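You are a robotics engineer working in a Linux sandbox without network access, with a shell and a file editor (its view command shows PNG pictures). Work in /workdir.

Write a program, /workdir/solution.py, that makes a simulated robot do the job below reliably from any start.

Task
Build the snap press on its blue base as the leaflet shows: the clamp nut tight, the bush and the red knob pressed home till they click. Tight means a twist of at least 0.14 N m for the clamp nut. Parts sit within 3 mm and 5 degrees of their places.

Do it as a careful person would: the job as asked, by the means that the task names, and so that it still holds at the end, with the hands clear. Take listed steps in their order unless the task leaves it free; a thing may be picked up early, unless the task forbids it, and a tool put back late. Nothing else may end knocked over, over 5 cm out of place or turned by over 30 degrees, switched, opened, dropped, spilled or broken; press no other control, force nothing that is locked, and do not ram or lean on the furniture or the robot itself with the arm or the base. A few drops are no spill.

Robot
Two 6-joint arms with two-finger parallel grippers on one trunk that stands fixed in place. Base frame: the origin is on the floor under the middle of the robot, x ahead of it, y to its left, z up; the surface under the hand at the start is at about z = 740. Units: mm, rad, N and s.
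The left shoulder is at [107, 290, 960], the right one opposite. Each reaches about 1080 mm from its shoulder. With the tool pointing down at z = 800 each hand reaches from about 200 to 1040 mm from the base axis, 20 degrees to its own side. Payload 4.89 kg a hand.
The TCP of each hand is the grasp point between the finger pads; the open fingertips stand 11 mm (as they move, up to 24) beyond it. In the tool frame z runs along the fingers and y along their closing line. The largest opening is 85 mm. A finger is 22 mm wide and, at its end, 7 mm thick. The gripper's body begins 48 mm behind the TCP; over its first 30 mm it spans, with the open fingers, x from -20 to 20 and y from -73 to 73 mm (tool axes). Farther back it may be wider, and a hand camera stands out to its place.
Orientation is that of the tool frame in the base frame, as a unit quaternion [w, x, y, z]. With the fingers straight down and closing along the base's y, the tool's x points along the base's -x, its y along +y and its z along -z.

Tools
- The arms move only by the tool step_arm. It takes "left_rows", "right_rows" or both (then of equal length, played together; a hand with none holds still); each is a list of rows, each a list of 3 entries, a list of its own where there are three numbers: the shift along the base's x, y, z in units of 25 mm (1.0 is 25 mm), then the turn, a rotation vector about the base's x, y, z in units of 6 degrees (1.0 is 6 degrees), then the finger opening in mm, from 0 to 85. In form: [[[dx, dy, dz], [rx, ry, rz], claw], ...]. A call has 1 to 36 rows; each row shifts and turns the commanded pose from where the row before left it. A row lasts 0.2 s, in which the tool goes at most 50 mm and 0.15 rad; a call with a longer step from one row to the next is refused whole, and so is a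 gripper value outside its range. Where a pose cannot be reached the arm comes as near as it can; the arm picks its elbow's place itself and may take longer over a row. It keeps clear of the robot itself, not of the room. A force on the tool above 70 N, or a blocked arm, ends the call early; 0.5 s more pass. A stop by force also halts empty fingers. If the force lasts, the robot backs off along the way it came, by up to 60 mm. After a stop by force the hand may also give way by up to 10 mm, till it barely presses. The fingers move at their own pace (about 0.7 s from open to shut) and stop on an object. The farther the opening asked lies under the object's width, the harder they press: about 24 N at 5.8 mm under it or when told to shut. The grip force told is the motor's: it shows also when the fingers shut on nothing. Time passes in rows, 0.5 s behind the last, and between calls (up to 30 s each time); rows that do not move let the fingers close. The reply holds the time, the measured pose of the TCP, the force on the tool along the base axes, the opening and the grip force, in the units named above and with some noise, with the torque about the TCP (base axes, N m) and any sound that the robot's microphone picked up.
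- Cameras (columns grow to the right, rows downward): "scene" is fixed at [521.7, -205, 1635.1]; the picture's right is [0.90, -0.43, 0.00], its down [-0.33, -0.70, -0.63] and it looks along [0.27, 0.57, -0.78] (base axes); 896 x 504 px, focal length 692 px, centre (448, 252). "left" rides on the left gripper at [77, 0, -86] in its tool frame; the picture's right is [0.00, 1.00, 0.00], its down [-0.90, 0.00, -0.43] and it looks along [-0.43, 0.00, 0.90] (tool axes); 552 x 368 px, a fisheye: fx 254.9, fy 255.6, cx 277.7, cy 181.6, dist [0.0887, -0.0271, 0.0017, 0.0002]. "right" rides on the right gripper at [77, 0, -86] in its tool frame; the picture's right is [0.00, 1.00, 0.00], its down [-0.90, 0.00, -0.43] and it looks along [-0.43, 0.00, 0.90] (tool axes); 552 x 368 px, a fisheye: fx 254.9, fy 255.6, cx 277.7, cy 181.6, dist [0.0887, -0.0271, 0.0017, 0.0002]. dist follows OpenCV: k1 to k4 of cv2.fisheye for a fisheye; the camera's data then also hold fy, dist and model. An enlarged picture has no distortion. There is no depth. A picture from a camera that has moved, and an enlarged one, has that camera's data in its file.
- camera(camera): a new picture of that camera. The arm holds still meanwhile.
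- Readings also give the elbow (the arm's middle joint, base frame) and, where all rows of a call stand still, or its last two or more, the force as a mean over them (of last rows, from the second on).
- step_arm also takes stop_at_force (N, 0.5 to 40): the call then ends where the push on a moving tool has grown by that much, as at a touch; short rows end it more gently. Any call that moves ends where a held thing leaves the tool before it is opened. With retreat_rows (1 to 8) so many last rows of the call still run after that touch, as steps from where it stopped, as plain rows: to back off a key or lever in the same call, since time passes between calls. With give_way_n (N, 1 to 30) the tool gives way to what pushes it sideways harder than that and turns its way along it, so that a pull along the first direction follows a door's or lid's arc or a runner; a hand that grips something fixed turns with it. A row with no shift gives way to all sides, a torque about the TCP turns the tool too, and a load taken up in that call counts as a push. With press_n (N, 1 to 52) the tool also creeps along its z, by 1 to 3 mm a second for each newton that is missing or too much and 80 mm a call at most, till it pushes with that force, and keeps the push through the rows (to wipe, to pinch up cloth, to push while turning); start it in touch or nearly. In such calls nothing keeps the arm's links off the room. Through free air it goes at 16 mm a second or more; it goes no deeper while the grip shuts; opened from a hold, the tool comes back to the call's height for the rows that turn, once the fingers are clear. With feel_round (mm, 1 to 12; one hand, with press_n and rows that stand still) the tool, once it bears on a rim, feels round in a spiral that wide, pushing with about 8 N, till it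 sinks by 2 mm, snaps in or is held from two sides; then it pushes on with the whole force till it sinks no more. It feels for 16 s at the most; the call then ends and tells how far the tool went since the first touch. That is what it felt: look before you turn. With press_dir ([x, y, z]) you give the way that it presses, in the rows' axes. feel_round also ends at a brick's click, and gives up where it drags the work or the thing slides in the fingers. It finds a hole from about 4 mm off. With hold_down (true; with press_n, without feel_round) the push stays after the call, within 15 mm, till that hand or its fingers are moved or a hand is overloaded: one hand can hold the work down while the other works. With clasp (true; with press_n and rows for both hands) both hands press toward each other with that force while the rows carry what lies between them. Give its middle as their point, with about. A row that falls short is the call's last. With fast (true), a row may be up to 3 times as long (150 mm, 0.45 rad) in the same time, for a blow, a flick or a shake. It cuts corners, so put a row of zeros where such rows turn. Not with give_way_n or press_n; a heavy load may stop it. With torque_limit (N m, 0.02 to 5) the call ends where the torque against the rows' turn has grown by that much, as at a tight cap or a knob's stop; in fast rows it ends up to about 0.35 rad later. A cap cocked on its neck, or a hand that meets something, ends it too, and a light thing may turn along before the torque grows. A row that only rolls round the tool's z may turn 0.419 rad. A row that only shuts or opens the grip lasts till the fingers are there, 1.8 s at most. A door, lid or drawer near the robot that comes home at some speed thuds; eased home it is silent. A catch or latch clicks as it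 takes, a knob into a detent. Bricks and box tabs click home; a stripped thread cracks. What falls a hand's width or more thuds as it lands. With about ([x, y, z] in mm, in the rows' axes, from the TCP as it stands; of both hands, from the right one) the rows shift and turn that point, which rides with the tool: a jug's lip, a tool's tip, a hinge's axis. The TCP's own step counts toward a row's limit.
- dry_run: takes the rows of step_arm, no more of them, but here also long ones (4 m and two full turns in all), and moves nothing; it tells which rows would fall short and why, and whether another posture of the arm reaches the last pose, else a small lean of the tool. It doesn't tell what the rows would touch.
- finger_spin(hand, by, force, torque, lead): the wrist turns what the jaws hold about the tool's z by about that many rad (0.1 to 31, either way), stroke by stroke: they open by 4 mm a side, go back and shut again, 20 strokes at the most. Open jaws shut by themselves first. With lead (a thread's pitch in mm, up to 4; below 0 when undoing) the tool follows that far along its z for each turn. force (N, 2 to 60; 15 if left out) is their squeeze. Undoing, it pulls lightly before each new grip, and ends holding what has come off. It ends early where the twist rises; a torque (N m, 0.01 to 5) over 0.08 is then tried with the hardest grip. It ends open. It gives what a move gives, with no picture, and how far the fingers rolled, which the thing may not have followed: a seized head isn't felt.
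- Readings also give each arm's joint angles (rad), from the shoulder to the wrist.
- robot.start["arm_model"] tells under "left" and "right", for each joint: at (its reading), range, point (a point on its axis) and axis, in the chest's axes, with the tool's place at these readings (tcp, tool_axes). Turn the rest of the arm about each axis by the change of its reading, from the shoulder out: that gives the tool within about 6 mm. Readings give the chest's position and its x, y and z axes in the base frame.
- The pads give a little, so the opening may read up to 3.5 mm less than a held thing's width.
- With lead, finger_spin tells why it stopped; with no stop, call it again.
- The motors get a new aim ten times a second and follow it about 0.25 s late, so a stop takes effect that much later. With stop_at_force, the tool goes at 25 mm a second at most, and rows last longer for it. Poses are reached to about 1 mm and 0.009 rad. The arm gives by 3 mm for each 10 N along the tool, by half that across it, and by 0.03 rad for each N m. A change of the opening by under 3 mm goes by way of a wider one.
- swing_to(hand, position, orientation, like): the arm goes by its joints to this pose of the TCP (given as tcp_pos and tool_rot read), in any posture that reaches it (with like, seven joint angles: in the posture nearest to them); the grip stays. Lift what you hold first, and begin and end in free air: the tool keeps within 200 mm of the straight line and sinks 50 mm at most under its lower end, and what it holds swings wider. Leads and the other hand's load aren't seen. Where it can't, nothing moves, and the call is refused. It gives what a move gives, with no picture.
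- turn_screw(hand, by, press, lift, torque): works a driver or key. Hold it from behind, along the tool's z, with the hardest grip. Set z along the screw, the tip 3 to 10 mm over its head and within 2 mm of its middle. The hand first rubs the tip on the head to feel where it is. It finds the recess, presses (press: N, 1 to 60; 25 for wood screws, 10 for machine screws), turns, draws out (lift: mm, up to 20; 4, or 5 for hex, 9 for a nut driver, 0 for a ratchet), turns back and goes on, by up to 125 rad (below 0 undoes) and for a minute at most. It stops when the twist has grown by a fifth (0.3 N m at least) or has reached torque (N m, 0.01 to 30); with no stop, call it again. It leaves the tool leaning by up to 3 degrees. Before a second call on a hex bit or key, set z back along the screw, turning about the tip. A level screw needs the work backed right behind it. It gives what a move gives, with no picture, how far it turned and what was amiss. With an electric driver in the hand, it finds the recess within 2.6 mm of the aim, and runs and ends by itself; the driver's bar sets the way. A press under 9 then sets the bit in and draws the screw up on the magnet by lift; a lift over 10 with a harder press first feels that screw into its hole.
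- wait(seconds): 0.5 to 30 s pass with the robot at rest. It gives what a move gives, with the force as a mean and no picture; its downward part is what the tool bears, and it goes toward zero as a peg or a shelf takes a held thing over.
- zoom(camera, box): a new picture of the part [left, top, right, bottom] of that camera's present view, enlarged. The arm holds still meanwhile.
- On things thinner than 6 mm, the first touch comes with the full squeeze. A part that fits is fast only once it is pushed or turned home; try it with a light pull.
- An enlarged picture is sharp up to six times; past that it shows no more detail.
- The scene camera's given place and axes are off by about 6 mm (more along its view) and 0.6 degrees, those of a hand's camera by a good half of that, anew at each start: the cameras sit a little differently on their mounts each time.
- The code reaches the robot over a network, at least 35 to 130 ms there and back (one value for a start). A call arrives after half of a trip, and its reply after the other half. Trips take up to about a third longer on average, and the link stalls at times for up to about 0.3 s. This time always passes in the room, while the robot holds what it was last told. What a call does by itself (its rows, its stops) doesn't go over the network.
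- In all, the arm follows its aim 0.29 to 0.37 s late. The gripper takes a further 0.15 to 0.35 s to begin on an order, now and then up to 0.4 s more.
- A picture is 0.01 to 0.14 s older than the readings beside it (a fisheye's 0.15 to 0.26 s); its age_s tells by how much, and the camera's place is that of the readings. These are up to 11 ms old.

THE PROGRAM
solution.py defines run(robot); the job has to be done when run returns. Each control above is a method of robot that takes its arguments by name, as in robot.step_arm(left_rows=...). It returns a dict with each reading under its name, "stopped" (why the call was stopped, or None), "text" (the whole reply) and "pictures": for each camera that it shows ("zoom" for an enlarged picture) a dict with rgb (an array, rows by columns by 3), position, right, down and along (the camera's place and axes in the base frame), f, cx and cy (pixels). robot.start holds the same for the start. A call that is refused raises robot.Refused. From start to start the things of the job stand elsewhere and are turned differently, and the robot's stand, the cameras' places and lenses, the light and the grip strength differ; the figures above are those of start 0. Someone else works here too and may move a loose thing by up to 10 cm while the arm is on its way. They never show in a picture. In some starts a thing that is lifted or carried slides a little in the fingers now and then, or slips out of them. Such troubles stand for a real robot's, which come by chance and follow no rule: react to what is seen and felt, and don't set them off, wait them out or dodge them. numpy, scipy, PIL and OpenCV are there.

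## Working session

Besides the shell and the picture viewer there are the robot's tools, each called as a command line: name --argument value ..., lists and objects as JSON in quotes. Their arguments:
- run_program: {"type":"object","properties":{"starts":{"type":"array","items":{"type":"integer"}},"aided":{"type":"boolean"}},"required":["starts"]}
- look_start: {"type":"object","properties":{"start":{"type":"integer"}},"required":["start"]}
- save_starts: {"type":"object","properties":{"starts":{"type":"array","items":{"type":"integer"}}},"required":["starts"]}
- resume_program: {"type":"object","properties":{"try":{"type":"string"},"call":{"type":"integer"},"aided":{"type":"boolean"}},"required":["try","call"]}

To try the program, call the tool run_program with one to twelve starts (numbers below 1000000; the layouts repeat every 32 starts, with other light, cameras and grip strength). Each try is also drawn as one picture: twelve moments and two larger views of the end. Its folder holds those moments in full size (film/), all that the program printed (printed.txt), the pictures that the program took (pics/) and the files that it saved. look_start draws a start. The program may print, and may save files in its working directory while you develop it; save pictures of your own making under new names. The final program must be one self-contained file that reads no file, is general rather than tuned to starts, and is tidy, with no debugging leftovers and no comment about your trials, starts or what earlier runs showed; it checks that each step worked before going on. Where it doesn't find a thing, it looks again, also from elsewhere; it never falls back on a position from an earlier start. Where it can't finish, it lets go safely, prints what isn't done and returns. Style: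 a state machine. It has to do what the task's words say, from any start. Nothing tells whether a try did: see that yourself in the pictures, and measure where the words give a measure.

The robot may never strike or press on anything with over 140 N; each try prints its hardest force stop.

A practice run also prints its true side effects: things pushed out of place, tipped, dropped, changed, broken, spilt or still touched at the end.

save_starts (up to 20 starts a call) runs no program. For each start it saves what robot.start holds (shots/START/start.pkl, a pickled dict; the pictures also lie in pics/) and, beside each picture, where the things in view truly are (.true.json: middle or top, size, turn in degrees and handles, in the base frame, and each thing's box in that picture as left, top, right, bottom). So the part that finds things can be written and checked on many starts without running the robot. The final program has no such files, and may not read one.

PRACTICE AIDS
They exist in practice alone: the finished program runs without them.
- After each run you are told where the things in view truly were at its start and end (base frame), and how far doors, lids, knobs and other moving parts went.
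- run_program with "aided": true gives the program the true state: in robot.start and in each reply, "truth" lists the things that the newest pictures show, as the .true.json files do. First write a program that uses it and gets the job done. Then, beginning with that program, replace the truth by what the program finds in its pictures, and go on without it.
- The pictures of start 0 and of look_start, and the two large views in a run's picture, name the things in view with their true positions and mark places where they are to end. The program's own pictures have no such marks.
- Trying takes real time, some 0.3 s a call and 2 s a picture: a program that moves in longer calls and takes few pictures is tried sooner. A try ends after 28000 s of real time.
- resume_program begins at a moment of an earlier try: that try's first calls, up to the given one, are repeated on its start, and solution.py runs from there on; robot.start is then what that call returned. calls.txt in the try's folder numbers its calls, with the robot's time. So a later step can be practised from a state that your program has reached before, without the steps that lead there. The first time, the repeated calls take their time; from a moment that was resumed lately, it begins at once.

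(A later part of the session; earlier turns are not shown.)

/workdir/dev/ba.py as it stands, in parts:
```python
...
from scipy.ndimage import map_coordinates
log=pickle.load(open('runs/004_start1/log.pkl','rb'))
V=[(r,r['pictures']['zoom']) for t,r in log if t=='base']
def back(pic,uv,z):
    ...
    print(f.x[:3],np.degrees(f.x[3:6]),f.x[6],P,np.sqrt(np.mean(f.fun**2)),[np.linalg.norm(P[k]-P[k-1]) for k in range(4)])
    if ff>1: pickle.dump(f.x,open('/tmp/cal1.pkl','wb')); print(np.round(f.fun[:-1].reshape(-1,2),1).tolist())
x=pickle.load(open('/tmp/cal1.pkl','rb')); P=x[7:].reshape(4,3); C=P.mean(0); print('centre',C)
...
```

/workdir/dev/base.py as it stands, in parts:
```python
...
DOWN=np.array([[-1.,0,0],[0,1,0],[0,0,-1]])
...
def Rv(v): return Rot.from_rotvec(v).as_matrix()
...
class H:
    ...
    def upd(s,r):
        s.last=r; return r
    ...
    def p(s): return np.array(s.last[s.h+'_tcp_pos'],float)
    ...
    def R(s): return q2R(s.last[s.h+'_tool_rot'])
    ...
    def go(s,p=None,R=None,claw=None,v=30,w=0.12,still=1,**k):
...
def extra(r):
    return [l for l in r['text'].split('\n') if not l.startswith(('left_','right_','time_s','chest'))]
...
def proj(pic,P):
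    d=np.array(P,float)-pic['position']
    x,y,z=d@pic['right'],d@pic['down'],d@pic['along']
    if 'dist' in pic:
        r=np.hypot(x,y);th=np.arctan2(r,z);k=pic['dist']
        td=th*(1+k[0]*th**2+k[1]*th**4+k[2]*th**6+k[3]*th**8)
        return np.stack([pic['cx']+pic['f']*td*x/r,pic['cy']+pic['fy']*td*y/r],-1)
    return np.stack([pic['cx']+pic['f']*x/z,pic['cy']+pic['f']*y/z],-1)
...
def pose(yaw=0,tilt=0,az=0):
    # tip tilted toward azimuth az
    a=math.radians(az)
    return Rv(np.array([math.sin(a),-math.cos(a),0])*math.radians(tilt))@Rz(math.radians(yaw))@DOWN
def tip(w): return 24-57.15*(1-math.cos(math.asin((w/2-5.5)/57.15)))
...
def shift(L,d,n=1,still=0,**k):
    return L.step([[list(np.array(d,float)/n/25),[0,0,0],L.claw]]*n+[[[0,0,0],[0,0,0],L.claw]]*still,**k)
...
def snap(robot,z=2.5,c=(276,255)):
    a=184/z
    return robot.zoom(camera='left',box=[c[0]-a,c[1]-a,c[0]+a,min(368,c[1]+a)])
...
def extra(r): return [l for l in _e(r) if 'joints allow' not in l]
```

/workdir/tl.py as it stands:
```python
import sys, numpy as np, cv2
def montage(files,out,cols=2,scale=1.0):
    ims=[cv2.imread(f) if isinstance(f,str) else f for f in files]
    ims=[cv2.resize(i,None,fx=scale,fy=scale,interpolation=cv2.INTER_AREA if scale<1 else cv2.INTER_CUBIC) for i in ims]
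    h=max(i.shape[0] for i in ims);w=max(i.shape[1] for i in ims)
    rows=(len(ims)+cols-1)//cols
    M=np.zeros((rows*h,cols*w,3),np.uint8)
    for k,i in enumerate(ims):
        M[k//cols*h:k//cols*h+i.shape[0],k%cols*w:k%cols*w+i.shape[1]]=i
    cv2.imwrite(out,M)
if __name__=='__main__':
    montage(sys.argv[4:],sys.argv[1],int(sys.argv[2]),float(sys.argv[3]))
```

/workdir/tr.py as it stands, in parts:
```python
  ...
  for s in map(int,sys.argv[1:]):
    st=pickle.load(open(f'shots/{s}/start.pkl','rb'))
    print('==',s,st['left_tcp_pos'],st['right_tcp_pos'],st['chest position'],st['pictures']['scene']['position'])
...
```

run_program --starts '[1]' --aided true

```text
start 1: the program ran to its end; ended at 94 s after 53 calls; force stops 0; side effects: sp head is still touched; picture: runs/005_start1/film.png
truly, at the start (base frame, mm): lower die middle [483.0, 404.0, 748.0], turned 88.0 degrees; column spacer middle [523.0, 340.0, 763.0], turned 39.0 degrees; press head middle [512.0, 211.0, 753.0], turned -66.0 degrees; return spring middle [674.0, 544.0, 755.0], turned -174.0 degrees; press ram middle [734.0, 492.0, 795.0], turned -102.0 degrees; clamp nut middle [610.0, 194.0, 748.0], turned -128.0 degrees; guide bush middle [780.0, 240.0, 754.0], turned -132.0 degrees; palm knob middle [589.0, 417.0, 755.0], turned -20.0 degrees; form neck middle [622.0, 32.0, 759.0], turned -90.0 degrees; form slice middle [568.0, -53.0, 750.0], turned -97.0 degrees; form slice middle [672.0, -53.0, 750.0], turned -90.0 degrees; form slice middle [567.0, -173.0, 750.0], turned -91.0 degrees; neck disc middle [732.0, 32.0, 744.0], turned -90.0 degrees; form slice middle [678.0, -173.0, 750.0], turned -84.0 degrees
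truly, at the end (base frame, mm): lower die middle [677.0, 347.0, 764.0], turned 88.0 degrees; column spacer middle [678.0, 262.0, 779.0], turned 46.0 degrees; press head middle [510.0, 210.0, 916.0], turned -66.0 degrees; return spring middle [674.0, 544.0, 755.0], turned -174.0 degrees; press ram middle [734.0, 492.0, 795.0], turned -102.0 degrees; clamp nut middle [610.0, 194.0, 748.0], turned -128.0 degrees; guide bush middle [780.0, 240.0, 754.0], turned -132.0 degrees; palm knob middle [589.0, 417.0, 755.0], turned -20.0 degrees; form neck middle [622.0, 32.0, 759.0], turned -90.0 degrees; form slice middle [568.0, -53.0, 750.0], turned -97.0 degrees; neck disc middle [732.0, 32.0, 744.0], turned -90.0 degrees; form slice middle [672.0, -53.0, 750.0], turned -90.0 degrees; ram block middle [758.0, 487.0, 757.0], turned -12.0 degrees; column collar middle [557.0, -268.0, 745.0], turned -90.0 degrees; form slice middle [786.0, -53.0, 750.0], turned -83.0 degrees; form slice middle [567.0, -173.0, 750.0], turned -91.0 degrees
20.2 35.6 stop None []
open t 36.6 p [677.7, 347.2, 781.9] rv [-0.46  0.46  0.  ] F [-0.5, 0.4, 0.0] M [-0.02, -0.03, -0.01] gap 32.0 0.0 stop None []
   err [ 1.6  -0.3  -2.07] [-0.11  0.    0.  ]
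   err [-0.3   1.2   0.53] [-0.11  0.11  0.  ]
   err [-0.4   0.1   0.73] [-0.11  0.11  0.  ]
down t 47.9 p [521.1, 340.1, 786.1] rv [-0.34  0.    0.  ] F [0.1, -0.1, 0.1] M [-0.01, -0.04, -0.01] gap 54.6 0.0 stop None []
grip t 49.3 p [521.1, 340.2, 786.2] rv [-0.34  0.    0.  ] F [0.7, 0.8, -0.2] M [0.01, -0.02, -0.03] gap 34.3 36.0 stop None []
up t 52.0 p [523.1, 340.7, 927.9] rv [-0.46  0.    0.  ] F [0.5, -0.1, -2.0] M [0.01, 0.02, -0.02] gap 34.3 35.7 stop None []
   err [ 0.2  -0.3   0.43] [-0.23  0.23  0.  ]
   err [-1.   -0.2   0.13] [0.34 0.23 0.  ]
   err [-0.3  -0.2   0.43] [ 0.34 -0.46  0.  ]
touch (want 803.7) t 62.3 p [677.6, 261.9, 850.8] rv [ 0.11 -0.34  0.11] F [-1.0, -1.0, -4.6] M [-0.07, 0.0, 0.01] gap 33.7 35.8 stop stopped in row 12 (left hand): the force on the tool changed by as much as was asked; the commanded pose now lies on the row's line, as far along as the tool got ["stopped in row 12 (left hand): the force on the tool changed by as much as was asked; the commanded pose now lies on the row's line, as far along as the tool got"]
feel t 71.8 p [674.6, 261.6, 801.6] rv [ 0.8  -6.65  1.26] F [-0.8, -0.1, 1.0] M [-0.02, 0.03, 0.0] gap 33.7 35.9 stop stopped in row 2 (left hand): it sank and bears again, or is held from two sides; the commanded pose is now the measured one ['the left tool went since the first touch: [-3.2, -0.6, -49.4]', 'stopped in row 2 (left hand): it sank and bears again, or is held from two sides; the commanded pose is now the measured one']
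touch2 t 73.0 p [674.6, 261.5, 802.1] rv [ 0.8  -6.65  1.26] F [-0.6, -0.1, -1.9] M [0.01, -0.01, -0.01] gap 33.7 35.8 stop None []
open t 74.5 p [674.3, 261.3, 802.1] rv [ 0.8  -6.65  1.26] F [-0.7, 0.7, -0.5] M [0.0, 0.0, -0.01] gap 47.1 0.0 stop None []
   err [-2.7  -1.2  -0.12] [-0.06 -0.1   0.01]
   err [ 0.    0.4  -0.12] [-0.06 -0.1   0.01]
   err [ 0.9  -0.4  -0.02] [-0.06 -0.1   0.01]
down t 88.4 p [511.1, 211.4, 767.1] rv [ -0.27  -0.14 113.99] F [-0.2, 0.2, 0.4] M [0.02, -0.03, -0.03] gap 58.5 0.0 stop None []
grip t 90.7 p [511.1, 211.3, 767.3] rv [ -0.27   0.   113.99] F [-0.9, 0.4, 0.8] M [-0.11, -0.02, -0.01] gap 38.1 35.6 stop None []
up t 93.5 p [510.0, 210.5, 930.4] rv [ -0.27  -0.14 113.99] F [0.4, 0.2, -3.1] M [0.01, 0.01, -0.02] gap 38.1 35.8 stop None []
```

```bash
cd /workdir; cut -c1-330 runs/005_start1/printed.txt | head -14; P=runs/005_start1/pics; Z=($(ls $P/*zoom.png)); python3 tl.py /tmp/m.png 4 0.8 ${Z[@]}
```

```text
   err [-2.4   1.3   1.12] [0. 0. 0.]
   err [ 0.4  -0.3  -0.08] [0. 0. 0.]
   err [0.7  1.   0.12] [0. 0. 0.]
down t 15.5 p [482.2, 404.8, 767.0] rv [0.   0.11 0.  ] F [-0.2, -0.5, -0.6] M [-0.02, 0.0, 0.02] gap 40.6 0.0 stop None []
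grip t 17.3 p [482.2, 404.8, 767.1] rv [0.   0.11 0.  ] F [-0.3, 0.9, 0.0] M [-0.02, 0.01, 0.03] gap 20.2 35.4 stop None []
up t 20.0 p [480.9, 406.9, 929.7] rv [0.   0.11 0.  ] F [0.6, 0.2, -0.7] M [-0.02, -0.05, 0.03] gap 20.2 35.5 stop None []
   err [ 0.6  -2.6   4.12] [-0.11  0.23  0.  ]
   err [ 0.3   0.6  -1.18] [0.46 0.   0.  ]
   err [ 0.3   0.9  -0.98] [-0.11  0.11  0.  ]
touch (want 783.8) t 29.3 p [680.4, 347.9, 790.8] rv [ 0.11 -0.11  0.  ] F [0.4, 0.0, 0.4] M [0.0, 0.01, -0.03] gap 20.2 35.9 stop stopped in row 3 (left hand): the force on the tool changed by as much as was asked; the commanded pose now lies on the row's line, as far along as the tool got ["stopped in row 3 (left hand): the fo
feel t 33.9 p [676.7, 347.1, 782.6] rv [-0.46  0.46  0.  ] F [0.4, -0.6, 1.2] M [-0.03, 0.02, 0.01] gap 20.2 36.5 stop stopped in row 2 (left hand): it sank and bears again, or is held from two sides; the commanded pose is now the measured one ['the left tool went since the first touch: [-3.5, -0.7, -8.0]', 'stopped in row 2 (le
touch2 t 35.1 p [676.7, 347.1, 782.7] rv [-0.46  0.46  0.  ] F [0.4, 0.2, 0.5] M [0.01, -0.05, 0.02] gap 20.2 35.6 stop None []
open t 36.6 p [677.7, 347.2, 781.9] rv [-0.46  0.46  0.  ] F [-0.5, 0.4, 0.0] M [-0.02, -0.03, -0.01] gap 32.0 0.0 stop None []
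   err [ 1.6  -0.3  -2.07] [-0.11  0.    0.  ]
```

View /tmp/m.png

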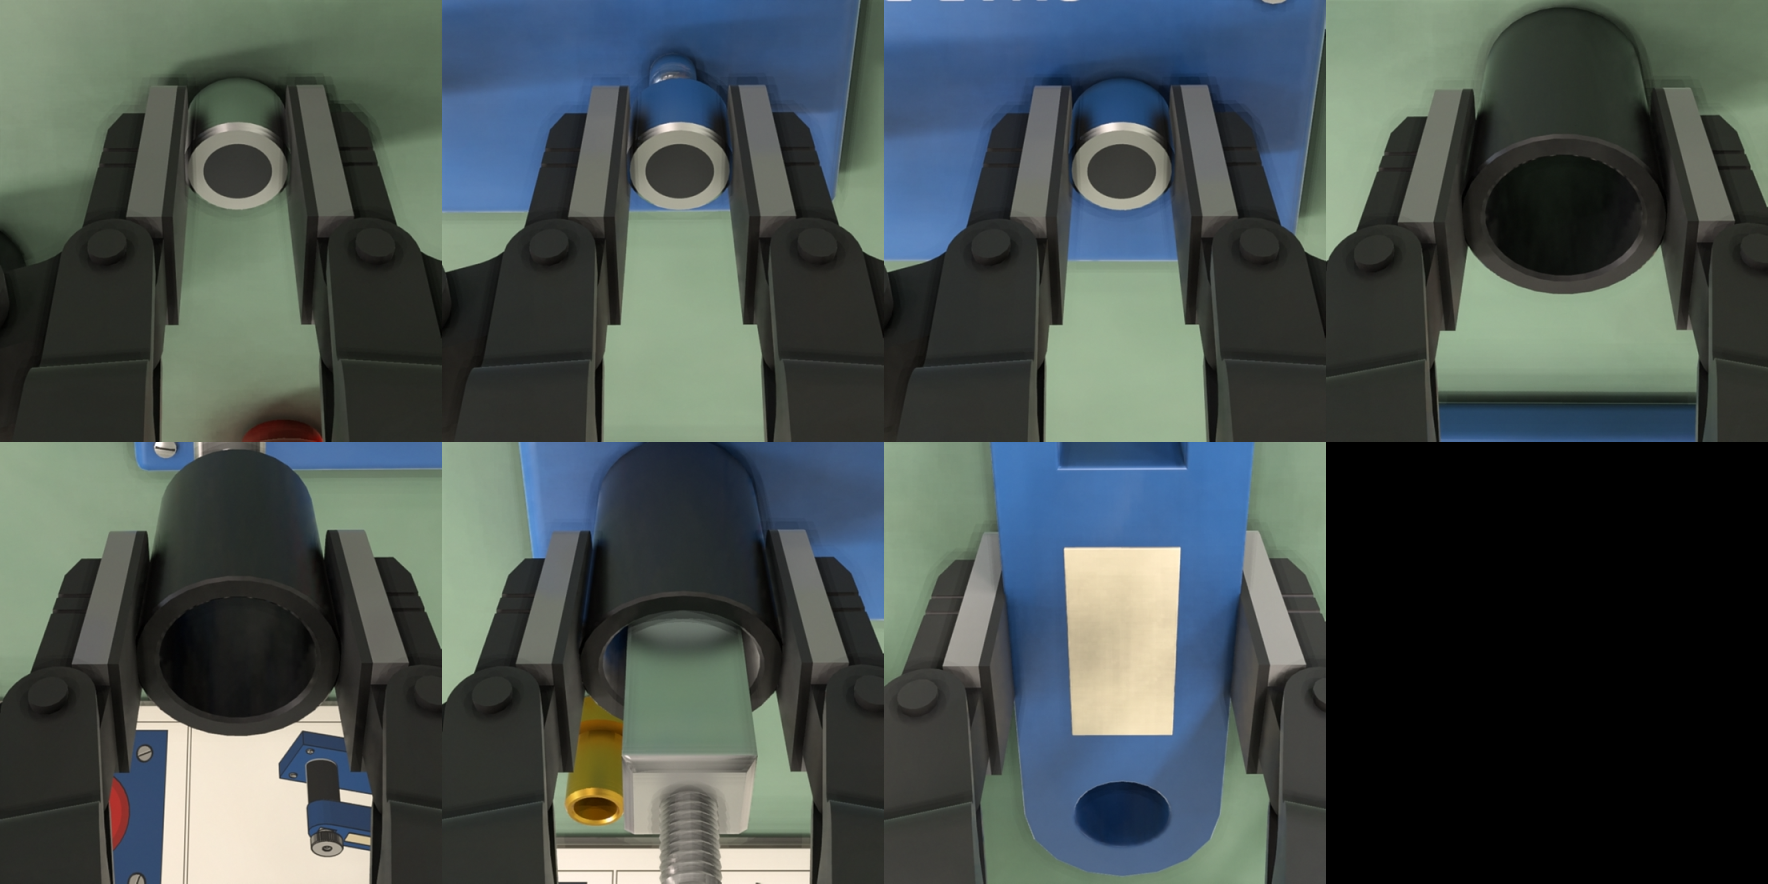

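```bash
cd /workdir; cat dev/base.py > solution.py; cat >> solution.py <<'E'
def run(robot):
    L=H(robot); Rr=H(robot,'right')
    Rr.go([400,-330,1120])
    cmd=L.p.copy()
    def mv(d,n=1,still=0,tag='',**k):
        nonlocal cmd
        shift(L,d,n,still,**k); cmd=cmd+d
        print(tag,d,n,still,'t',L.last['time_s'],'err',np.round(L.p-cmd,1),np.round(np.degrees(Rot.from_matrix(L.R@DOWN.T).as_rotvec()),1))
    mv(np.array([300,-150,-150]),12,1)
    for i in range(3): mv([0,0,0])
    robot_w=L.upd(robot.wait(seconds=5)); print('wait',np.round(L.p-cmd,1))
    for i in range(6): mv([0.1,0,0])
    for i in range(6): mv([0,0.4,0])
    for i in range(4): mv([0,-0.4,0],1,3)
    for i in range(5): mv([0,0,-1])
    for i in range(5): mv([0,0,-3])
    for i in range(4): mv([0,0,-8],4,tag='saf',stop_at_force=5)
    for i in range(3): mv([0,0,30],2); mv([0,0,-30],2)
    for i in range(2): mv([50,0,0],2); mv([-50,0,0],2)
    for i in range(3): mv([0,0,-2],10)
E
```

```text
(no output)
```

run_program --starts '[1]' --aided true

```text
start 1: the program ran to its end; ended at 70 s after 49 calls; force stops 0; side effects: none; picture: runs/006_start1/film.png
truly, at the start (base frame, mm): lower die middle [483.0, 404.0, 748.0], turned 88.0 degrees; column spacer middle [523.0, 340.0, 763.0], turned 39.0 degrees; press head middle [512.0, 211.0, 753.0], turned -66.0 degrees; return spring middle [674.0, 544.0, 755.0], turned -174.0 degrees; press ram middle [734.0, 492.0, 795.0], turned -102.0 degrees; clamp nut middle [610.0, 194.0, 748.0], turned -128.0 degrees; guide bush middle [780.0, 240.0, 754.0], turned -132.0 degrees; palm knob middle [589.0, 417.0, 755.0], turned -20.0 degrees; form neck middle [622.0, 32.0, 759.0], turned -90.0 degrees; form slice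 middle [568.0, -53.0, 750.0], turned -97.0 degrees; form slice middle [672.0, -53.0, 750.0], turned -90.0 degrees; form slice middle [567.0, -173.0, 750.0], turned -91.0 degrees; neck disc middle [732.0, 32.0, 744.0], turned -90.0 degrees; form slice middle [678.0, -173.0, 750.0], turned -84.0 degrees
truly, at the end (base frame, mm): lower die middle [483.0, 404.0, 748.0], turned 88.0 degrees; column spacer middle [523.0, 340.0, 763.0], turned 39.0 degrees; press head middle [512.0, 211.0, 753.0], turned -66.0 degrees; return spring middle [674.0, 544.0, 755.0], turned -174.0 degrees; press ram middle [734.0, 492.0, 795.0], turned -102.0 degrees; clamp nut middle [610.0, 194.0, 748.0], turned -128.0 degrees; guide bush middle [780.0, 240.0, 754.0], turned -132.0 degrees; palm knob middle [589.0, 417.0, 755.0], turned -20.0 degrees; ram block middle [758.0, 487.0, 757.0], turned -12.0 degrees; form neck middle [622.0, 32.0, 759.0], turned -90.0 degrees; snap press leaflet middle [943.0, 293.0, 873.0], turned -91.0 degrees; neck disc middle [732.0, 32.0, 744.0], turned -90.0 degrees; form slice middle [672.0, -53.0, 750.0], turned -90.0 degrees; form slice middle [568.0, -53.0, 750.0], turned -97.0 degrees; column collar middle [557.0, -268.0, 745.0], turned -90.0 degrees; form slice middle [786.0, -53.0, 750.0], turned -83.0 degrees
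7 -0.1] [0. 0. 0.]
 [0, 0, 0] 1 0 t 10.1 err [ 0.9  1.6 -0.1] [0. 0. 0.]
wait [ 0.9  1.7 -0.1]
 [0.1, 0, 0] 1 0 t 16.7 err [ 0.8  1.7 -0.1] [0. 0. 0.]
 [0.1, 0, 0] 1 0 t 17.7 err [ 0.7  1.7 -0.1] [0. 0. 0.]
 [0.1, 0, 0] 1 0 t 18.6 err [ 0.6  1.7 -0.1] [0. 0. 0.]
 [0.1, 0, 0] 1 0 t 19.6 err [ 0.4  1.  -0.6] [0. 0. 0.]
 [0.1, 0, 0] 1 0 t 20.6 err [ 0.5  0.3 -0.6] [0. 0. 0.]
 [0.1, 0, 0] 1 0 t 21.6 err [ 0.4  0.6 -0.6] [0. 0. 0.]
 [0, 0.4, 0] 1 0 t 22.6 err [ 0.2  1.2 -0.6] [0. 0. 0.]
 [0, 0.4, 0] 1 0 t 23.6 err [ 0.2  0.7 -0.6] [0. 0. 0.]
 [0, 0.4, 0] 1 0 t 24.5 err [ 0.2  0.3 -0.6] [0. 0. 0.]
 [0, 0.4, 0] 1 0 t 25.5 err [ 1.1  0.4 -0.4] [0. 0. 0.]
 [0, 0.4, 0] 1 0 t 26.5 err [ 1.  -0.1 -0.2] [0. 0. 0.]
 [0, 0.4, 0] 1 0 t 27.5 err [ 1.2  0.7 -0.3] [0. 0. 0.]
 [0, -0.4, 0] 1 3 t 29.1 err [ 1.   0.2 -0.4] [0. 0. 0.]
 [0, -0.4, 0] 1 3 t 30.7 err [ 1.   0.6 -0.4] [0. 0. 0.]
 [0, -0.4, 0] 1 3 t 32.2 err [-0.  -0.1 -0.5] [0. 0. 0.]
 [0, -0.4, 0] 1 3 t 33.8 err [-0.   0.4 -0.5] [0. 0. 0.]
 [0, 0, -1] 1 0 t 34.8 err [-0.   0.4 -0.3] [0. 0. 0.]
 [0, 0, -1] 1 0 t 35.8 err [-0.   0.5  0.7] [0. 0. 0.]
 [0, 0, -1] 1 0 t 36.8 err [-0.  -0.7  0.6] [0. 0. 0.]
 [0, 0, -1] 1 0 t 37.8 err [-0.   0.5  0.7] [0. 0. 0.]
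 [0, 0, -1] 1 0 t 38.7 err [0.2 0.4 0.6] [0. 0. 0.]
 [0, 0, -3] 1 0 t 39.7 err [-0.1  0.5 -0.2] [0. 0. 0.]
 [0, 0, -3] 1 0 t 40.7 err [-0.   0.5 -0.2] [0. 0. 0.]
 [0, 0, -3] 1 0 t 41.7 err [-0.1 -0.6  0.2] [0. 0. 0.]
 [0, 0, -3] 1 0 t 42.7 err [-0.1  0.1  0.1] [0. 0. 0.]
 [0, 0, -3] 1 0 t 43.7 err [-0.1 -0.1 -0.2] [0. 0. 0.]
saf [0, 0, -8] 4 0 t 45.2 err [0.1 0.3 0.5] [0. 0. 0.]
saf [0, 0, -8] 4 0 t 46.8 err [-0.1  0.7  0.5] [0. 0. 0.]
saf [0, 0, -8] 4 0 t 48.4 err [1.1 0.4 0.6] [0. 0. 0.]
saf [0, 0, -8] 4 0 t 50.0 err [ 0.5  0.4 -0.1] [0. 0. 0.]
 [0, 0, 30] 2 0 t 51.2 err [ 0.3  1.3 -0.1] [0. 0. 0.]
 [0, 0, -30] 2 0 t 52.4 err [-0.1  0.   0.6] [0. 0. 0.]
 [0, 0, 30] 2 0 t 53.5 err [ 1.2 -0.1  0.7] [0. 0. 0.]
 [0, 0, -30] 2 0 t 54.7 err [-0.3  0.1  0.3] [0. 0. 0.]
 [0, 0, 30] 2 0 t 55.9 err [-0.8  0.3  1. ] [0. 0. 0.]
 [0, 0, -30] 2 0 t 57.1 err [-0.6  0.2  0. ] [0. 0. 0.]
 [50, 0, 0] 2 0 t 58.3 err [-0.9  0.4  0.3] [0.  0.1 0. ]
 [-50, 0, 0] 2 0 t 59.4 err [-0.1  3.   0.2] [ 0.  -0.1  0. ]
 [50, 0, 0] 2 0 t 60.6 err [-1.8  0.4 -1.4] [0.  0.1 0. ]
 [-50, 0, 0] 2 0 t 61.8 err [0.3 0.8 2.1] [ 0.  -0.1  0. ]
 [0, 0, -2] 10 0 t 64.6 err [-0.4  0.5  0. ] [0. 0. 0.]
 [0, 0, -2] 10 0 t 67.4 err [0.6 0.4 0.2] [0. 0. 0.]
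 [0, 0, -2] 10 0 t 70.1 err [0.8 0.1 0.2] [0. 0. 0.]
```

```bash
cd /workdir; head -22 runs/006_start1/printed.txt
```

```text
 [ 300 -150 -150] 12 1 t 7.1 err [ 1.1  1.5 -0.1] [0. 0. 0.]
 [0, 0, 0] 1 0 t 8.1 err [ 0.9  1.7 -0.1] [0. 0. 0.]
 [0, 0, 0] 1 0 t 9.1 err [ 0.9  1.7 -0.1] [0. 0. 0.]
 [0, 0, 0] 1 0 t 10.1 err [ 0.9  1.6 -0.1] [0. 0. 0.]
wait [ 0.9  1.7 -0.1]
 [0.1, 0, 0] 1 0 t 16.7 err [ 0.8  1.7 -0.1] [0. 0. 0.]
 [0.1, 0, 0] 1 0 t 17.7 err [ 0.7  1.7 -0.1] [0. 0. 0.]
 [0.1, 0, 0] 1 0 t 18.6 err [ 0.6  1.7 -0.1] [0. 0. 0.]
 [0.1, 0, 0] 1 0 t 19.6 err [ 0.4  1.  -0.6] [0. 0. 0.]
 [0.1, 0, 0] 1 0 t 20.6 err [ 0.5  0.3 -0.6] [0. 0. 0.]
 [0.1, 0, 0] 1 0 t 21.6 err [ 0.4  0.6 -0.6] [0. 0. 0.]
 [0, 0.4, 0] 1 0 t 22.6 err [ 0.2  1.2 -0.6] [0. 0. 0.]
 [0, 0.4, 0] 1 0 t 23.6 err [ 0.2  0.7 -0.6] [0. 0. 0.]
 [0, 0.4, 0] 1 0 t 24.5 err [ 0.2  0.3 -0.6] [0. 0. 0.]
 [0, 0.4, 0] 1 0 t 25.5 err [ 1.1  0.4 -0.4] [0. 0. 0.]
 [0, 0.4, 0] 1 0 t 26.5 err [ 1.  -0.1 -0.2] [0. 0. 0.]
 [0, 0.4, 0] 1 0 t 27.5 err [ 1.2  0.7 -0.3] [0. 0. 0.]
 [0, -0.4, 0] 1 3 t 29.1 err [ 1.   0.2 -0.4] [0. 0. 0.]
 [0, -0.4, 0] 1 3 t 30.7 err [ 1.   0.6 -0.4] [0. 0. 0.]
 [0, -0.4, 0] 1 3 t 32.2 err [-0.  -0.1 -0.5] [0. 0. 0.]
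 [0, -0.4, 0] 1 3 t 33.8 err [-0.   0.4 -0.5] [0. 0. 0.]
 [0, 0, -1] 1 0 t 34.8 err [-0.   0.4 -0.3] [0. 0. 0.]
```

```bash
cd /workdir; grep -h -o '"name": "snap press leaflet"[^}]*}' shots/*/pics/*.true.json | head -20; cat > dev/o1.py <<'E'
import sys; sys.path.insert(0,'dev'); sys.path.insert(0,'.')
from base import *
from tl import montage
log=pickle.load(open('runs/004_start1/log.pkl','rb')); x=pickle.load(open('/tmp/cal1.pkl','rb'))
def cor(p,x):
    C=np.stack([p['right'],p['down'],p['along']],1); C2=C@Rv(x[3:6])
    return dict(p,position=p['position']+C@x[:3],right=C2[:,0],down=C2[:,1],along=C2[:,2])
F=[cor(r['pictures']['left'],x) for t,r in log if t=='fish']
X,Y=np.meshgrid(np.arange(1100,250,-1.),np.arange(700,-100,-1.),indexing='ij')
out=[]
for i in (1,3,4,8):
    uv=proj(F[i],np.stack([X,Y,0*X+740],-1)).astype(np.float32)
    im=cv2.remap(F[i]['rgb'][...,::-1],uv[...,0],uv[...,1],cv2.INTER_CUBIC)
    for k in range(0,850,100): cv2.line(im,(0,k),(800,k),(0,255,255),1); cv2.putText(im,str(1100-k),(2,k+12),0,.4,(0,255,255)); cv2.line(im,(k,0),(k,850),(0,255,255),1); cv2.putText(im,str(700-k),(k+2,840),0,.4,(0,255,255))
    out.append(im)
montage(out,'/tmp/m.png',2,0.85)
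E
python3 dev/o1.py
```

```text
(no output)
```

View /tmp/m.png

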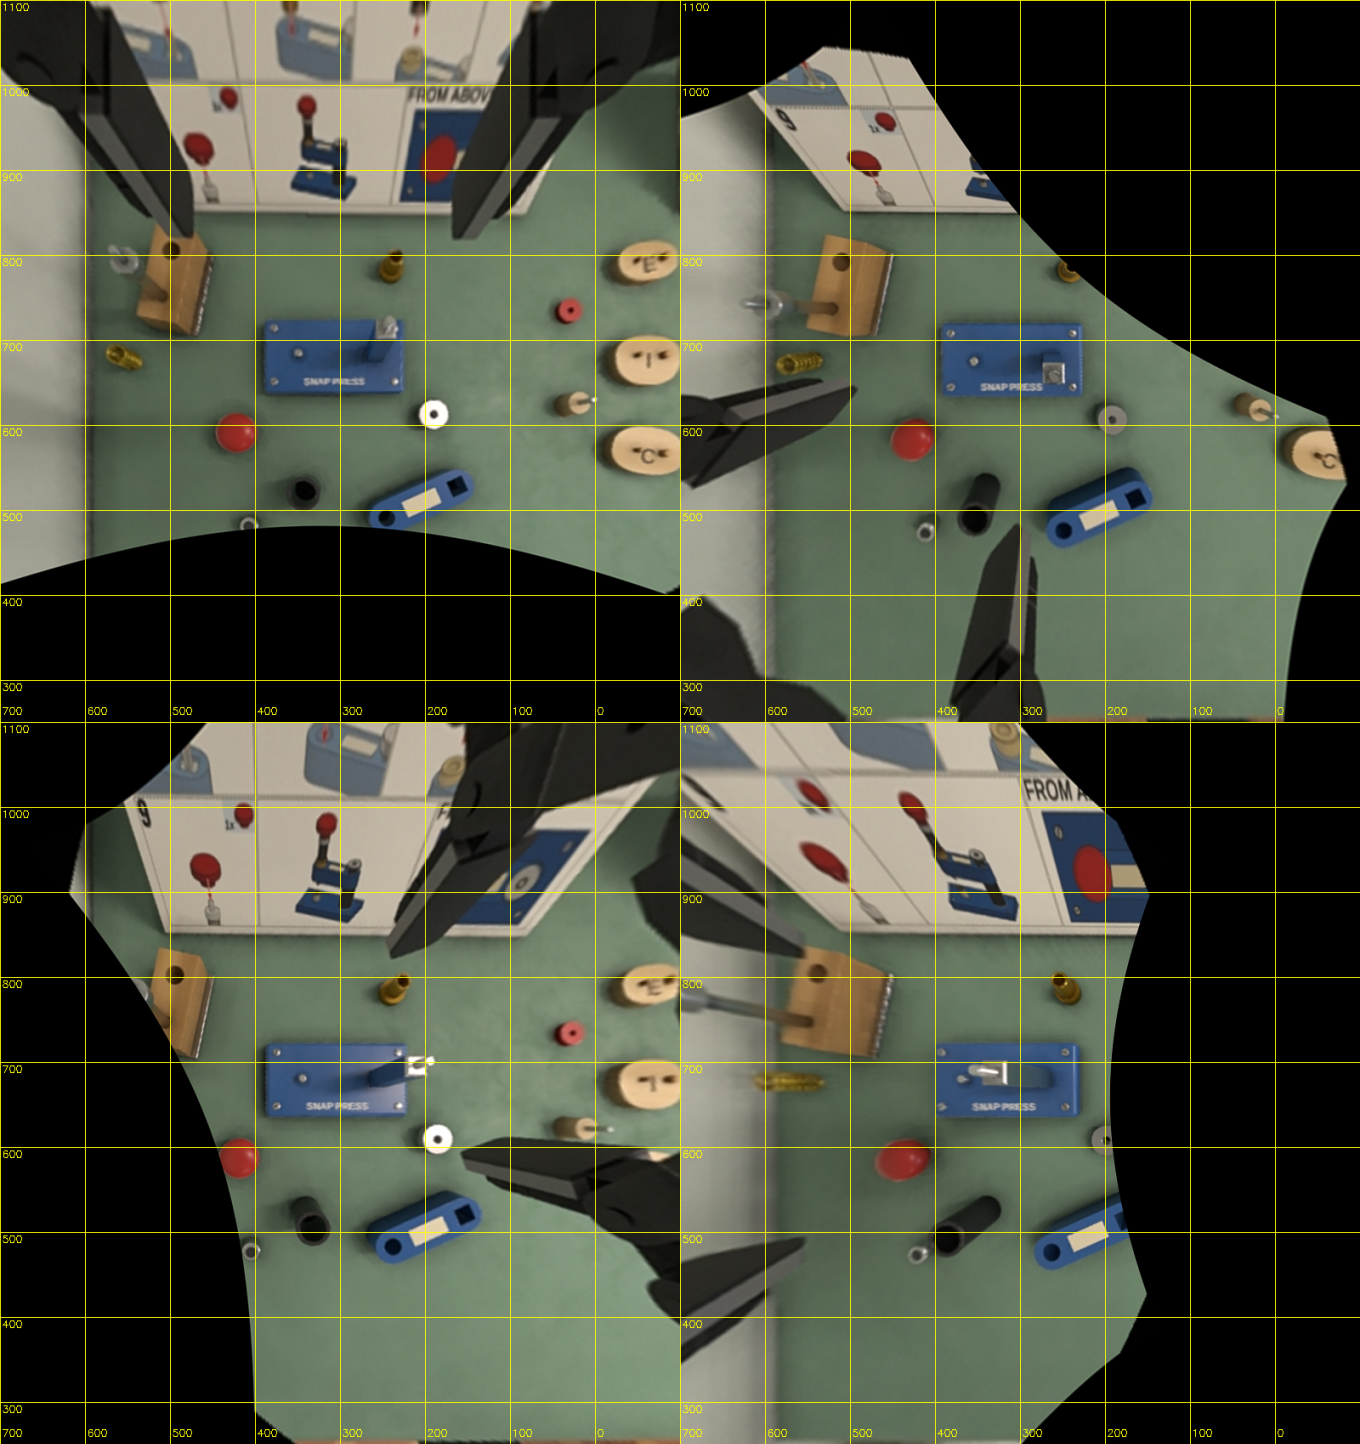

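```bash
cd /workdir; cat > dev/o2.py <<'E'
import sys; sys.path.insert(0,'dev'); sys.path.insert(0,'.')
from base import *
from tl import montage
out=[]
off={1:(-150,0),2:(-50,50),4:(-200,0),8:(-200,100),5:(0,0),10:(-100,0)}
for s in (1,2,4,8):
    p=pickle.load(open(f'shots/{s}/start.pkl','rb'))['pictures']['scene']
    Z,X=np.meshgrid(np.arange(1500,700,-2.),np.arange(-200,1300,2.),indexing='ij')
    uv=proj(p,np.stack([X+off[s][0],0*X+600+off[s][1],Z],-1)).astype(np.float32)
    im=cv2.remap(p['rgb'][...,::-1],uv[...,0],uv[...,1],cv2.INTER_CUBIC)
    for k in range(0,750,50): cv2.line(im,(0,k),(800,k),(0,155,155),1); cv2.putText(im,str(1500-2*k),(2,k+12),0,.4,(0,255,255)); cv2.line(im,(k,0),(k,850),(0,155,155),1); cv2.putText(im,str(-200+2*k),(k+2,390),0,.4,(0,255,255))
    out.append(im)
montage(out,'/tmp/m.png',2,1)
def ray(p,uv):
    d=p['along']+p['right']*(uv[0]-p['cx'])/p['f']+p['down']*(uv[1]-p['cy'])/p['f']; return d
p=pickle.load(open(f'shots/0/start.pkl','rb'))['pictures']['scene']
for uv,y in (((620,37),504),((817,222),84),((523,186),504),((664,374),84)):
    d=ray(p,uv); print(p['position']+d*(y-p['position'][1])/d[1])
E
python3 dev/o2.py
```

```text
[1142.11684884  504.         1030.0540407 ]
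[1115.5511334    84.         1053.10248918]
[1000.25445081  504.          773.5509439 ]
[977.25543096  84.         813.58340177]
```

View /tmp/m.png

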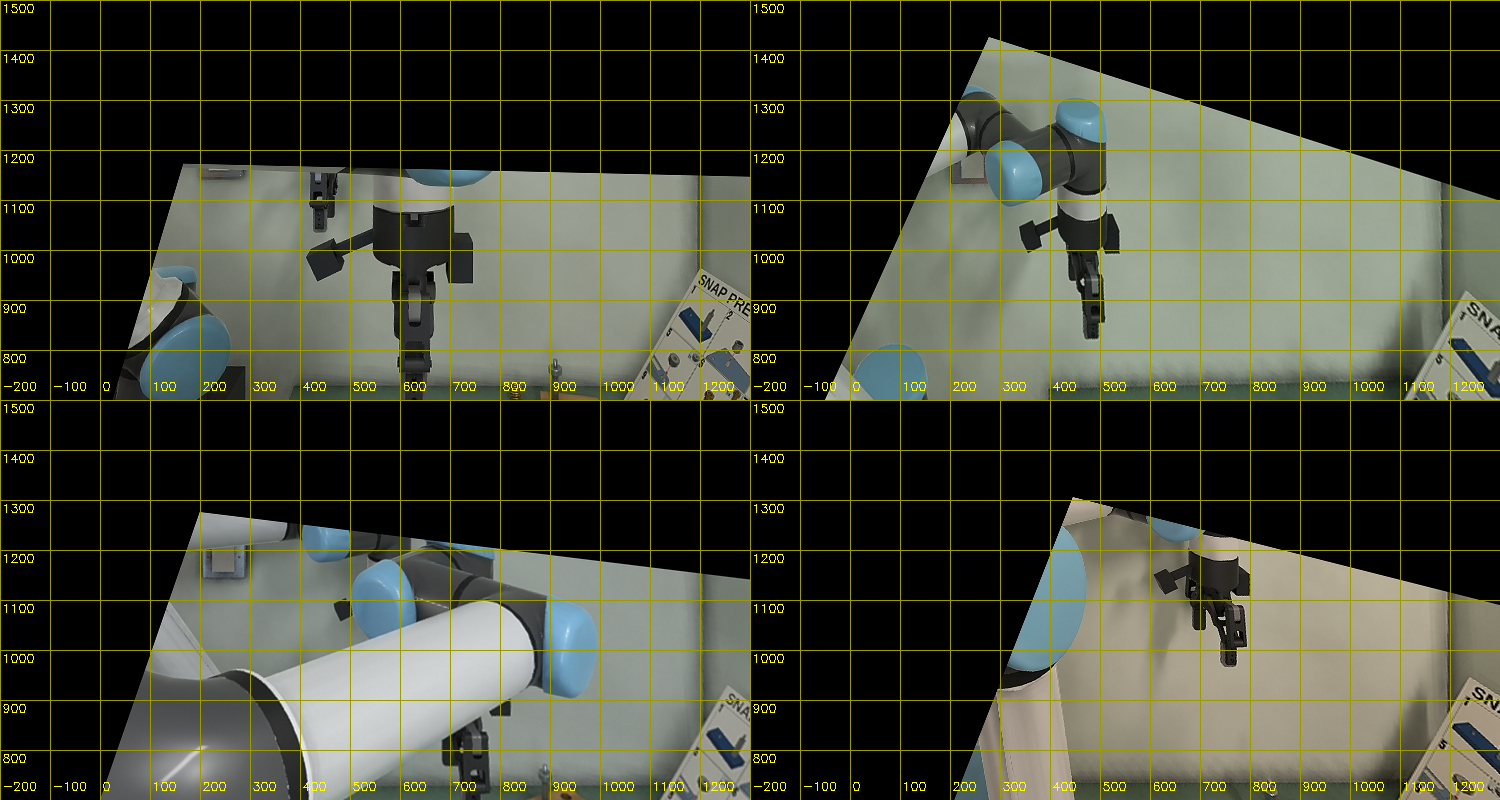

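```bash
cd /workdir; cat >> dev/base.py <<'E'
class A:
    """arm with tracked command"""
    def __init__(s,robot,hand='left'):
        s.r=robot; s.h=hand; s.last=robot.start; s.claw=85 if s.last[hand+'_gripper_force']<3 else 0; s.sync()
    p=H.p; R=H.R
    def sync(s): s.cp=s.p; s.cR=s.R
    def show(s,tag=''):
        r=s.last;h=s.h
        print(tag,'t',r['time_s'],'p',r[h+'_tcp_pos'],'rv',np.round(np.degrees(Rot.from_matrix(s.R@DOWN.T).as_rotvec()),1),'F',r[h+'_force'],'M',r[h+'_moment'],'gap',r[h+'_finger_gap'],r[h+'_gripper_force'],[l[:150].replace('the commanded pose','cmd').replace('the force on the tool changed by as much as was asked','FORCE') for l in extra(r)])
    def go(s,p=None,R=None,claw=None,v=30,w=0.12,still=0,**k):
        if claw is not None: s.claw=claw
        p=s.cp if p is None else np.array(p,float); R=s.cR if R is None else R
        d=p-s.cp; rv=Rot.from_matrix(R@s.cR.T).as_rotvec()
        n=max(1,math.ceil(np.linalg.norm(d)/v),math.ceil(np.linalg.norm(rv)/w))
        rows=[[list(d/n/25),list(np.degrees(rv)/n/6),s.claw]]*n+[[[0,0,0],[0,0,0],s.claw]]*still
        while rows:
            r=s.last=s.r.step_arm(**{s.h+'_rows':rows[:36]},**k); rows=rows[36:]
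            if r['stopped']: break
        if r['stopped'] and 'lies on' in r['stopped']:
            u=d/np.linalg.norm(d); s.cp=s.cp+u*((s.p-s.cp)@u)
        elif r['stopped'] or 'press_n' in k or 'out of reach' in r['text']: s.sync()
        else: s.cp=p; s.cR=R
        return r
    def by(s,d,**k): return s.go(s.cp+np.array(d,float),**k)
E
cat dev/base.py > solution.py; cat >> solution.py <<'E'
def run(robot):
    L=A(robot)
    PIN=np.array([678.0,347.6]); COL=np.array([678.0,262.6])
    R=pose(90); c=COL+[0,42.5]; o=27.3
    L.go([*c,930],R); L.go([*c,824+o+6],still=1); L.show('above'); snap(robot,1.6,(276,220))
    L.by([0,0,-30],v=2,stop_at_force=6); L.show('touch want %.1f'%(802+o))
    if L.p[2]>802+o+1.5:
        L.by([0,0,0],still=1,press_n=10,feel_round=3); L.show('feel')
    snap(robot,1.6,(276,220))
    L.go(claw=52); L.by([0,0,80]); snap(robot,2,(276,184))
    z=740+4+tip(34)
    L.go([610,194,910],pose(0),claw=48); L.go([610,194,z]); L.go(claw=0); L.show('nut'); snap(robot)
    o=z-740; off=np.array([610,194])-L.p[:2]
    L.go([610,194,910]); L.go([*(COL-off),910]); L.go([*(COL-off),840+o+5]); L.show('above');snap(robot)
    L.by([0,0,-15],v=1.5,stop_at_force=4); L.show('touch')
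    L.by([0,0,0],still=1,press_n=6,feel_round=3); L.show('feel'); snap(robot)
    for i in range(5):
        L.last=robot.finger_spin(hand='left',by=12.5,force=15,torque=0.2,lead=1.25); L.sync(); L.claw=L.last['left_finger_gap']; L.show('spin'); print(L.last['text'][-400:]); snap(robot)
        if L.last['stopped']: break
E
```

```text
(no output)
```

resume_program --try "005_start1" --call 53 --aided true

```text
start 1: the program ran to its end; ended at 300 s after 26 calls; force stops 0; side effects: none; picture: runs/007_start1/film.png
truly, at the start (base frame, mm): lower die middle [483.0, 404.0, 748.0], turned 88.0 degrees; column spacer middle [523.0, 340.0, 763.0], turned 39.0 degrees; press head middle [512.0, 211.0, 753.0], turned -66.0 degrees; return spring middle [674.0, 544.0, 755.0], turned -174.0 degrees; press ram middle [734.0, 492.0, 795.0], turned -102.0 degrees; clamp nut middle [610.0, 194.0, 748.0], turned -128.0 degrees; guide bush middle [780.0, 240.0, 754.0], turned -132.0 degrees; palm knob middle [589.0, 417.0, 755.0], turned -20.0 degrees; form neck middle [622.0, 32.0, 759.0], turned -90.0 degrees; form slice middle [568.0, -53.0, 750.0], turned -97.0 degrees; form slice middle [672.0, -53.0, 750.0], turned -90.0 degrees; form slice middle [567.0, -173.0, 750.0], turned -91.0 degrees; neck disc middle [732.0, 32.0, 744.0], turned -90.0 degrees; form slice middle [678.0, -173.0, 750.0], turned -84.0 degrees
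truly, at the end (base frame, mm): lower die middle [677.0, 347.0, 764.0], turned 88.0 degrees; column spacer middle [678.0, 262.0, 779.0], turned 46.0 degrees; press head middle [677.0, 305.0, 815.0], turned -90.0 degrees; return spring middle [674.0, 544.0, 755.0], turned -174.0 degrees; press ram middle [734.0, 492.0, 795.0], turned -102.0 degrees; clamp nut middle [677.0, 262.0, 836.0], turned -123.0 degrees; guide bush middle [780.0, 240.0, 754.0], turned -132.0 degrees; palm knob middle [589.0, 417.0, 755.0], turned -20.0 degrees; ram block middle [758.0, 487.0, 757.0], turned -12.0 degrees; form neck middle [622.0, 32.0, 759.0], turned -90.0 degrees; snap press leaflet middle [943.0, 293.0, 873.0], turned -91.0 degrees; neck disc middle [732.0, 32.0, 744.0], turned -90.0 degrees; form slice middle [672.0, -53.0, 750.0], turned -90.0 degrees; form slice middle [786.0, -53.0, 750.0], turned -83.0 degrees; form slice middle [568.0, -53.0, 750.0], turned -97.0 degrees; column collar middle [557.0, -268.0, 745.0], turned -90.0 degrees
ars again, or is held from two sides; cmd is now the measured one']
nut t 115.0 p [610.2, 193.4, 767.1] rv [0.1 0.1 0. ] F [0.7, 0.0, -0.5] M [0.03, 0.02, -0.02] gap 33.7 35.7 []
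above t 119.7 p [681.0, 261.5, 870.2] rv [0.1 0.1 0. ] F [0.0, -0.2, -0.9] M [-0.01, -0.02, -0.01] gap 33.7 35.6 []
touch t 121.5 p [680.0, 262.1, 869.1] rv [0.1 0.1 0. ] F [-0.1, -0.4, -0.3] M [0.0, 0.02, -0.04] gap 33.7 36.3 ["stopped in row 5 (left hand): FORCE; cmd now lies on the row's line, as far along as th"]
feel t 124.9 p [677.8, 261.9, 862.7] rv [0.2 0.5 0.1] F [0.5, 0.2, 1.8] M [-0.04, 0.01, 0.0] gap 33.2 36.0 ['the left tool went since the first touch: [-1.9, -0.2, -6.4]', 'stopped in row 2 (left hand): it sank and bears again, or is held from two sides; cmd is now the measured one']
spin t 180.6 p [677.4, 261.8, 860.3] rv [0.3 1.1 4. ] F [-0.2, 0.5, 0.3] M [-0.02, 0.06, 0.01] gap 49.9 0.1 ['fingers rolled: 12.497', 'strokes: 6']
.0, 0.0]
right_force: [-0.6, 0.6, -0.9]
right_mean force: [0.11, 0.07, -0.02]
right_moment: [-0.06, -0.02, 0.0]
right_finger_gap: 85.2
right_gripper_force: 0.1
right_joint angles: [-0.131, -0.405, 0.0, 1.946, 1.541, 1.571, -0.131]
right_elbow: [-105.4, -392.6, 1352.1]
chest position: [0.1, 0.1, 960.0]
chest axes: [[1.0, 0.0, 0.0], [0.0, 1.0, 0.0], [0.0, 0.0, 1.0]]
fingers rolled: 12.497
strokes: 6
spin t 236.7 p [677.0, 261.9, 858.2] rv [0.3 1.7 7.7] F [-0.3, 0.1, 0.5] M [0.02, 0.02, 0.0] gap 49.5 0.0 ['fingers rolled: 12.497', 'strokes: 6']
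, 1.0, 0.0]
right_force: [-0.2, -1.5, -0.6]
right_mean force: [0.07, 0.07, 0.0]
right_moment: [0.01, 0.04, 0.0]
right_finger_gap: 85.2
right_gripper_force: 0.1
right_joint angles: [-0.131, -0.405, 0.0, 1.946, 1.541, 1.571, -0.131]
right_elbow: [-105.4, -392.6, 1352.1]
chest position: [0.1, 0.1, 960.0]
chest axes: [[1.0, 0.0, 0.0], [0.0, 1.0, 0.0], [0.0, 0.0, 1.0]]
fingers rolled: 12.497
strokes: 6
spin t 299.9 p [677.9, 262.1, 857.2] rv [-0.1  1.8 13.4] F [0.6, -0.6, 0.2] M [-0.01, -0.03, -0.04] gap 49.5 0.1 ['fingers rolled: 12.217', 'strokes: 7', 'stopped: the twist at the wrist rose to the torque asked for']
.05, -0.09, 0.06]
right_moment: [0.0, -0.02, 0.02]
right_finger_gap: 85.2
right_gripper_force: 0.0
right_joint angles: [-0.131, -0.405, 0.0, 1.946, 1.541, 1.571, -0.131]
right_elbow: [-105.4, -392.6, 1352.1]
chest position: [0.1, 0.1, 960.0]
chest axes: [[1.0, 0.0, 0.0], [0.0, 1.0, 0.0], [0.0, 0.0, 1.0]]
fingers rolled: 12.217
strokes: 7
stopped: the twist at the wrist rose to the torque asked for
```

```bash
cd /workdir; cut -c1-330 runs/007_start1/printed.txt | head -4; tail -3 runs/007_start1/calls.txt; P=runs/007_start1/pics; Z=($(ls $P/*zoom.png)); python3 tl.py /tmp/m.png 5 0.65 ${Z[@]: -9}
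```

```text
above t 97.3 p [679.4, 305.7, 858.4] rv [-0.1  0.1 89.7] F [-0.1, 0.5, -1.8] M [-0.01, 0.01, 0.0] gap 38.0 35.9 []
touch want 829.3 t 99.2 p [679.9, 305.3, 853.2] rv [-0.1  0.1 89.7] F [0.8, -0.2, -0.7] M [-0.05, 0.0, 0.0] gap 38.0 35.3 ["stopped in row 6 (left hand): FORCE; cmd now lies on the row's line, as far along as th"]
feel t 104.6 p [677.2, 305.1, 828.8] rv [-0.6  0.8 89.8] F [-0.6, -0.7, -1.3] M [0.01, 0.0, 0.05] gap 38.0 35.6 ['the left tool went since the first touch: [-2.7, -0.3, -24.2]', 'stopped in row 2 (left hand): it sank and bears again, or is held from two sides; cmd is now the measured one']
nut t 115.0 p [610.2, 193.4, 767.1] rv [0.1 0.1 0. ] F [0.7, 0.0, -0.5] M [0.03, 0.02, -0.02] gap 33.7 35.7 []
77 236.8 s zoom
78 299.9 s finger_spin
79 300.0 s zoom
```

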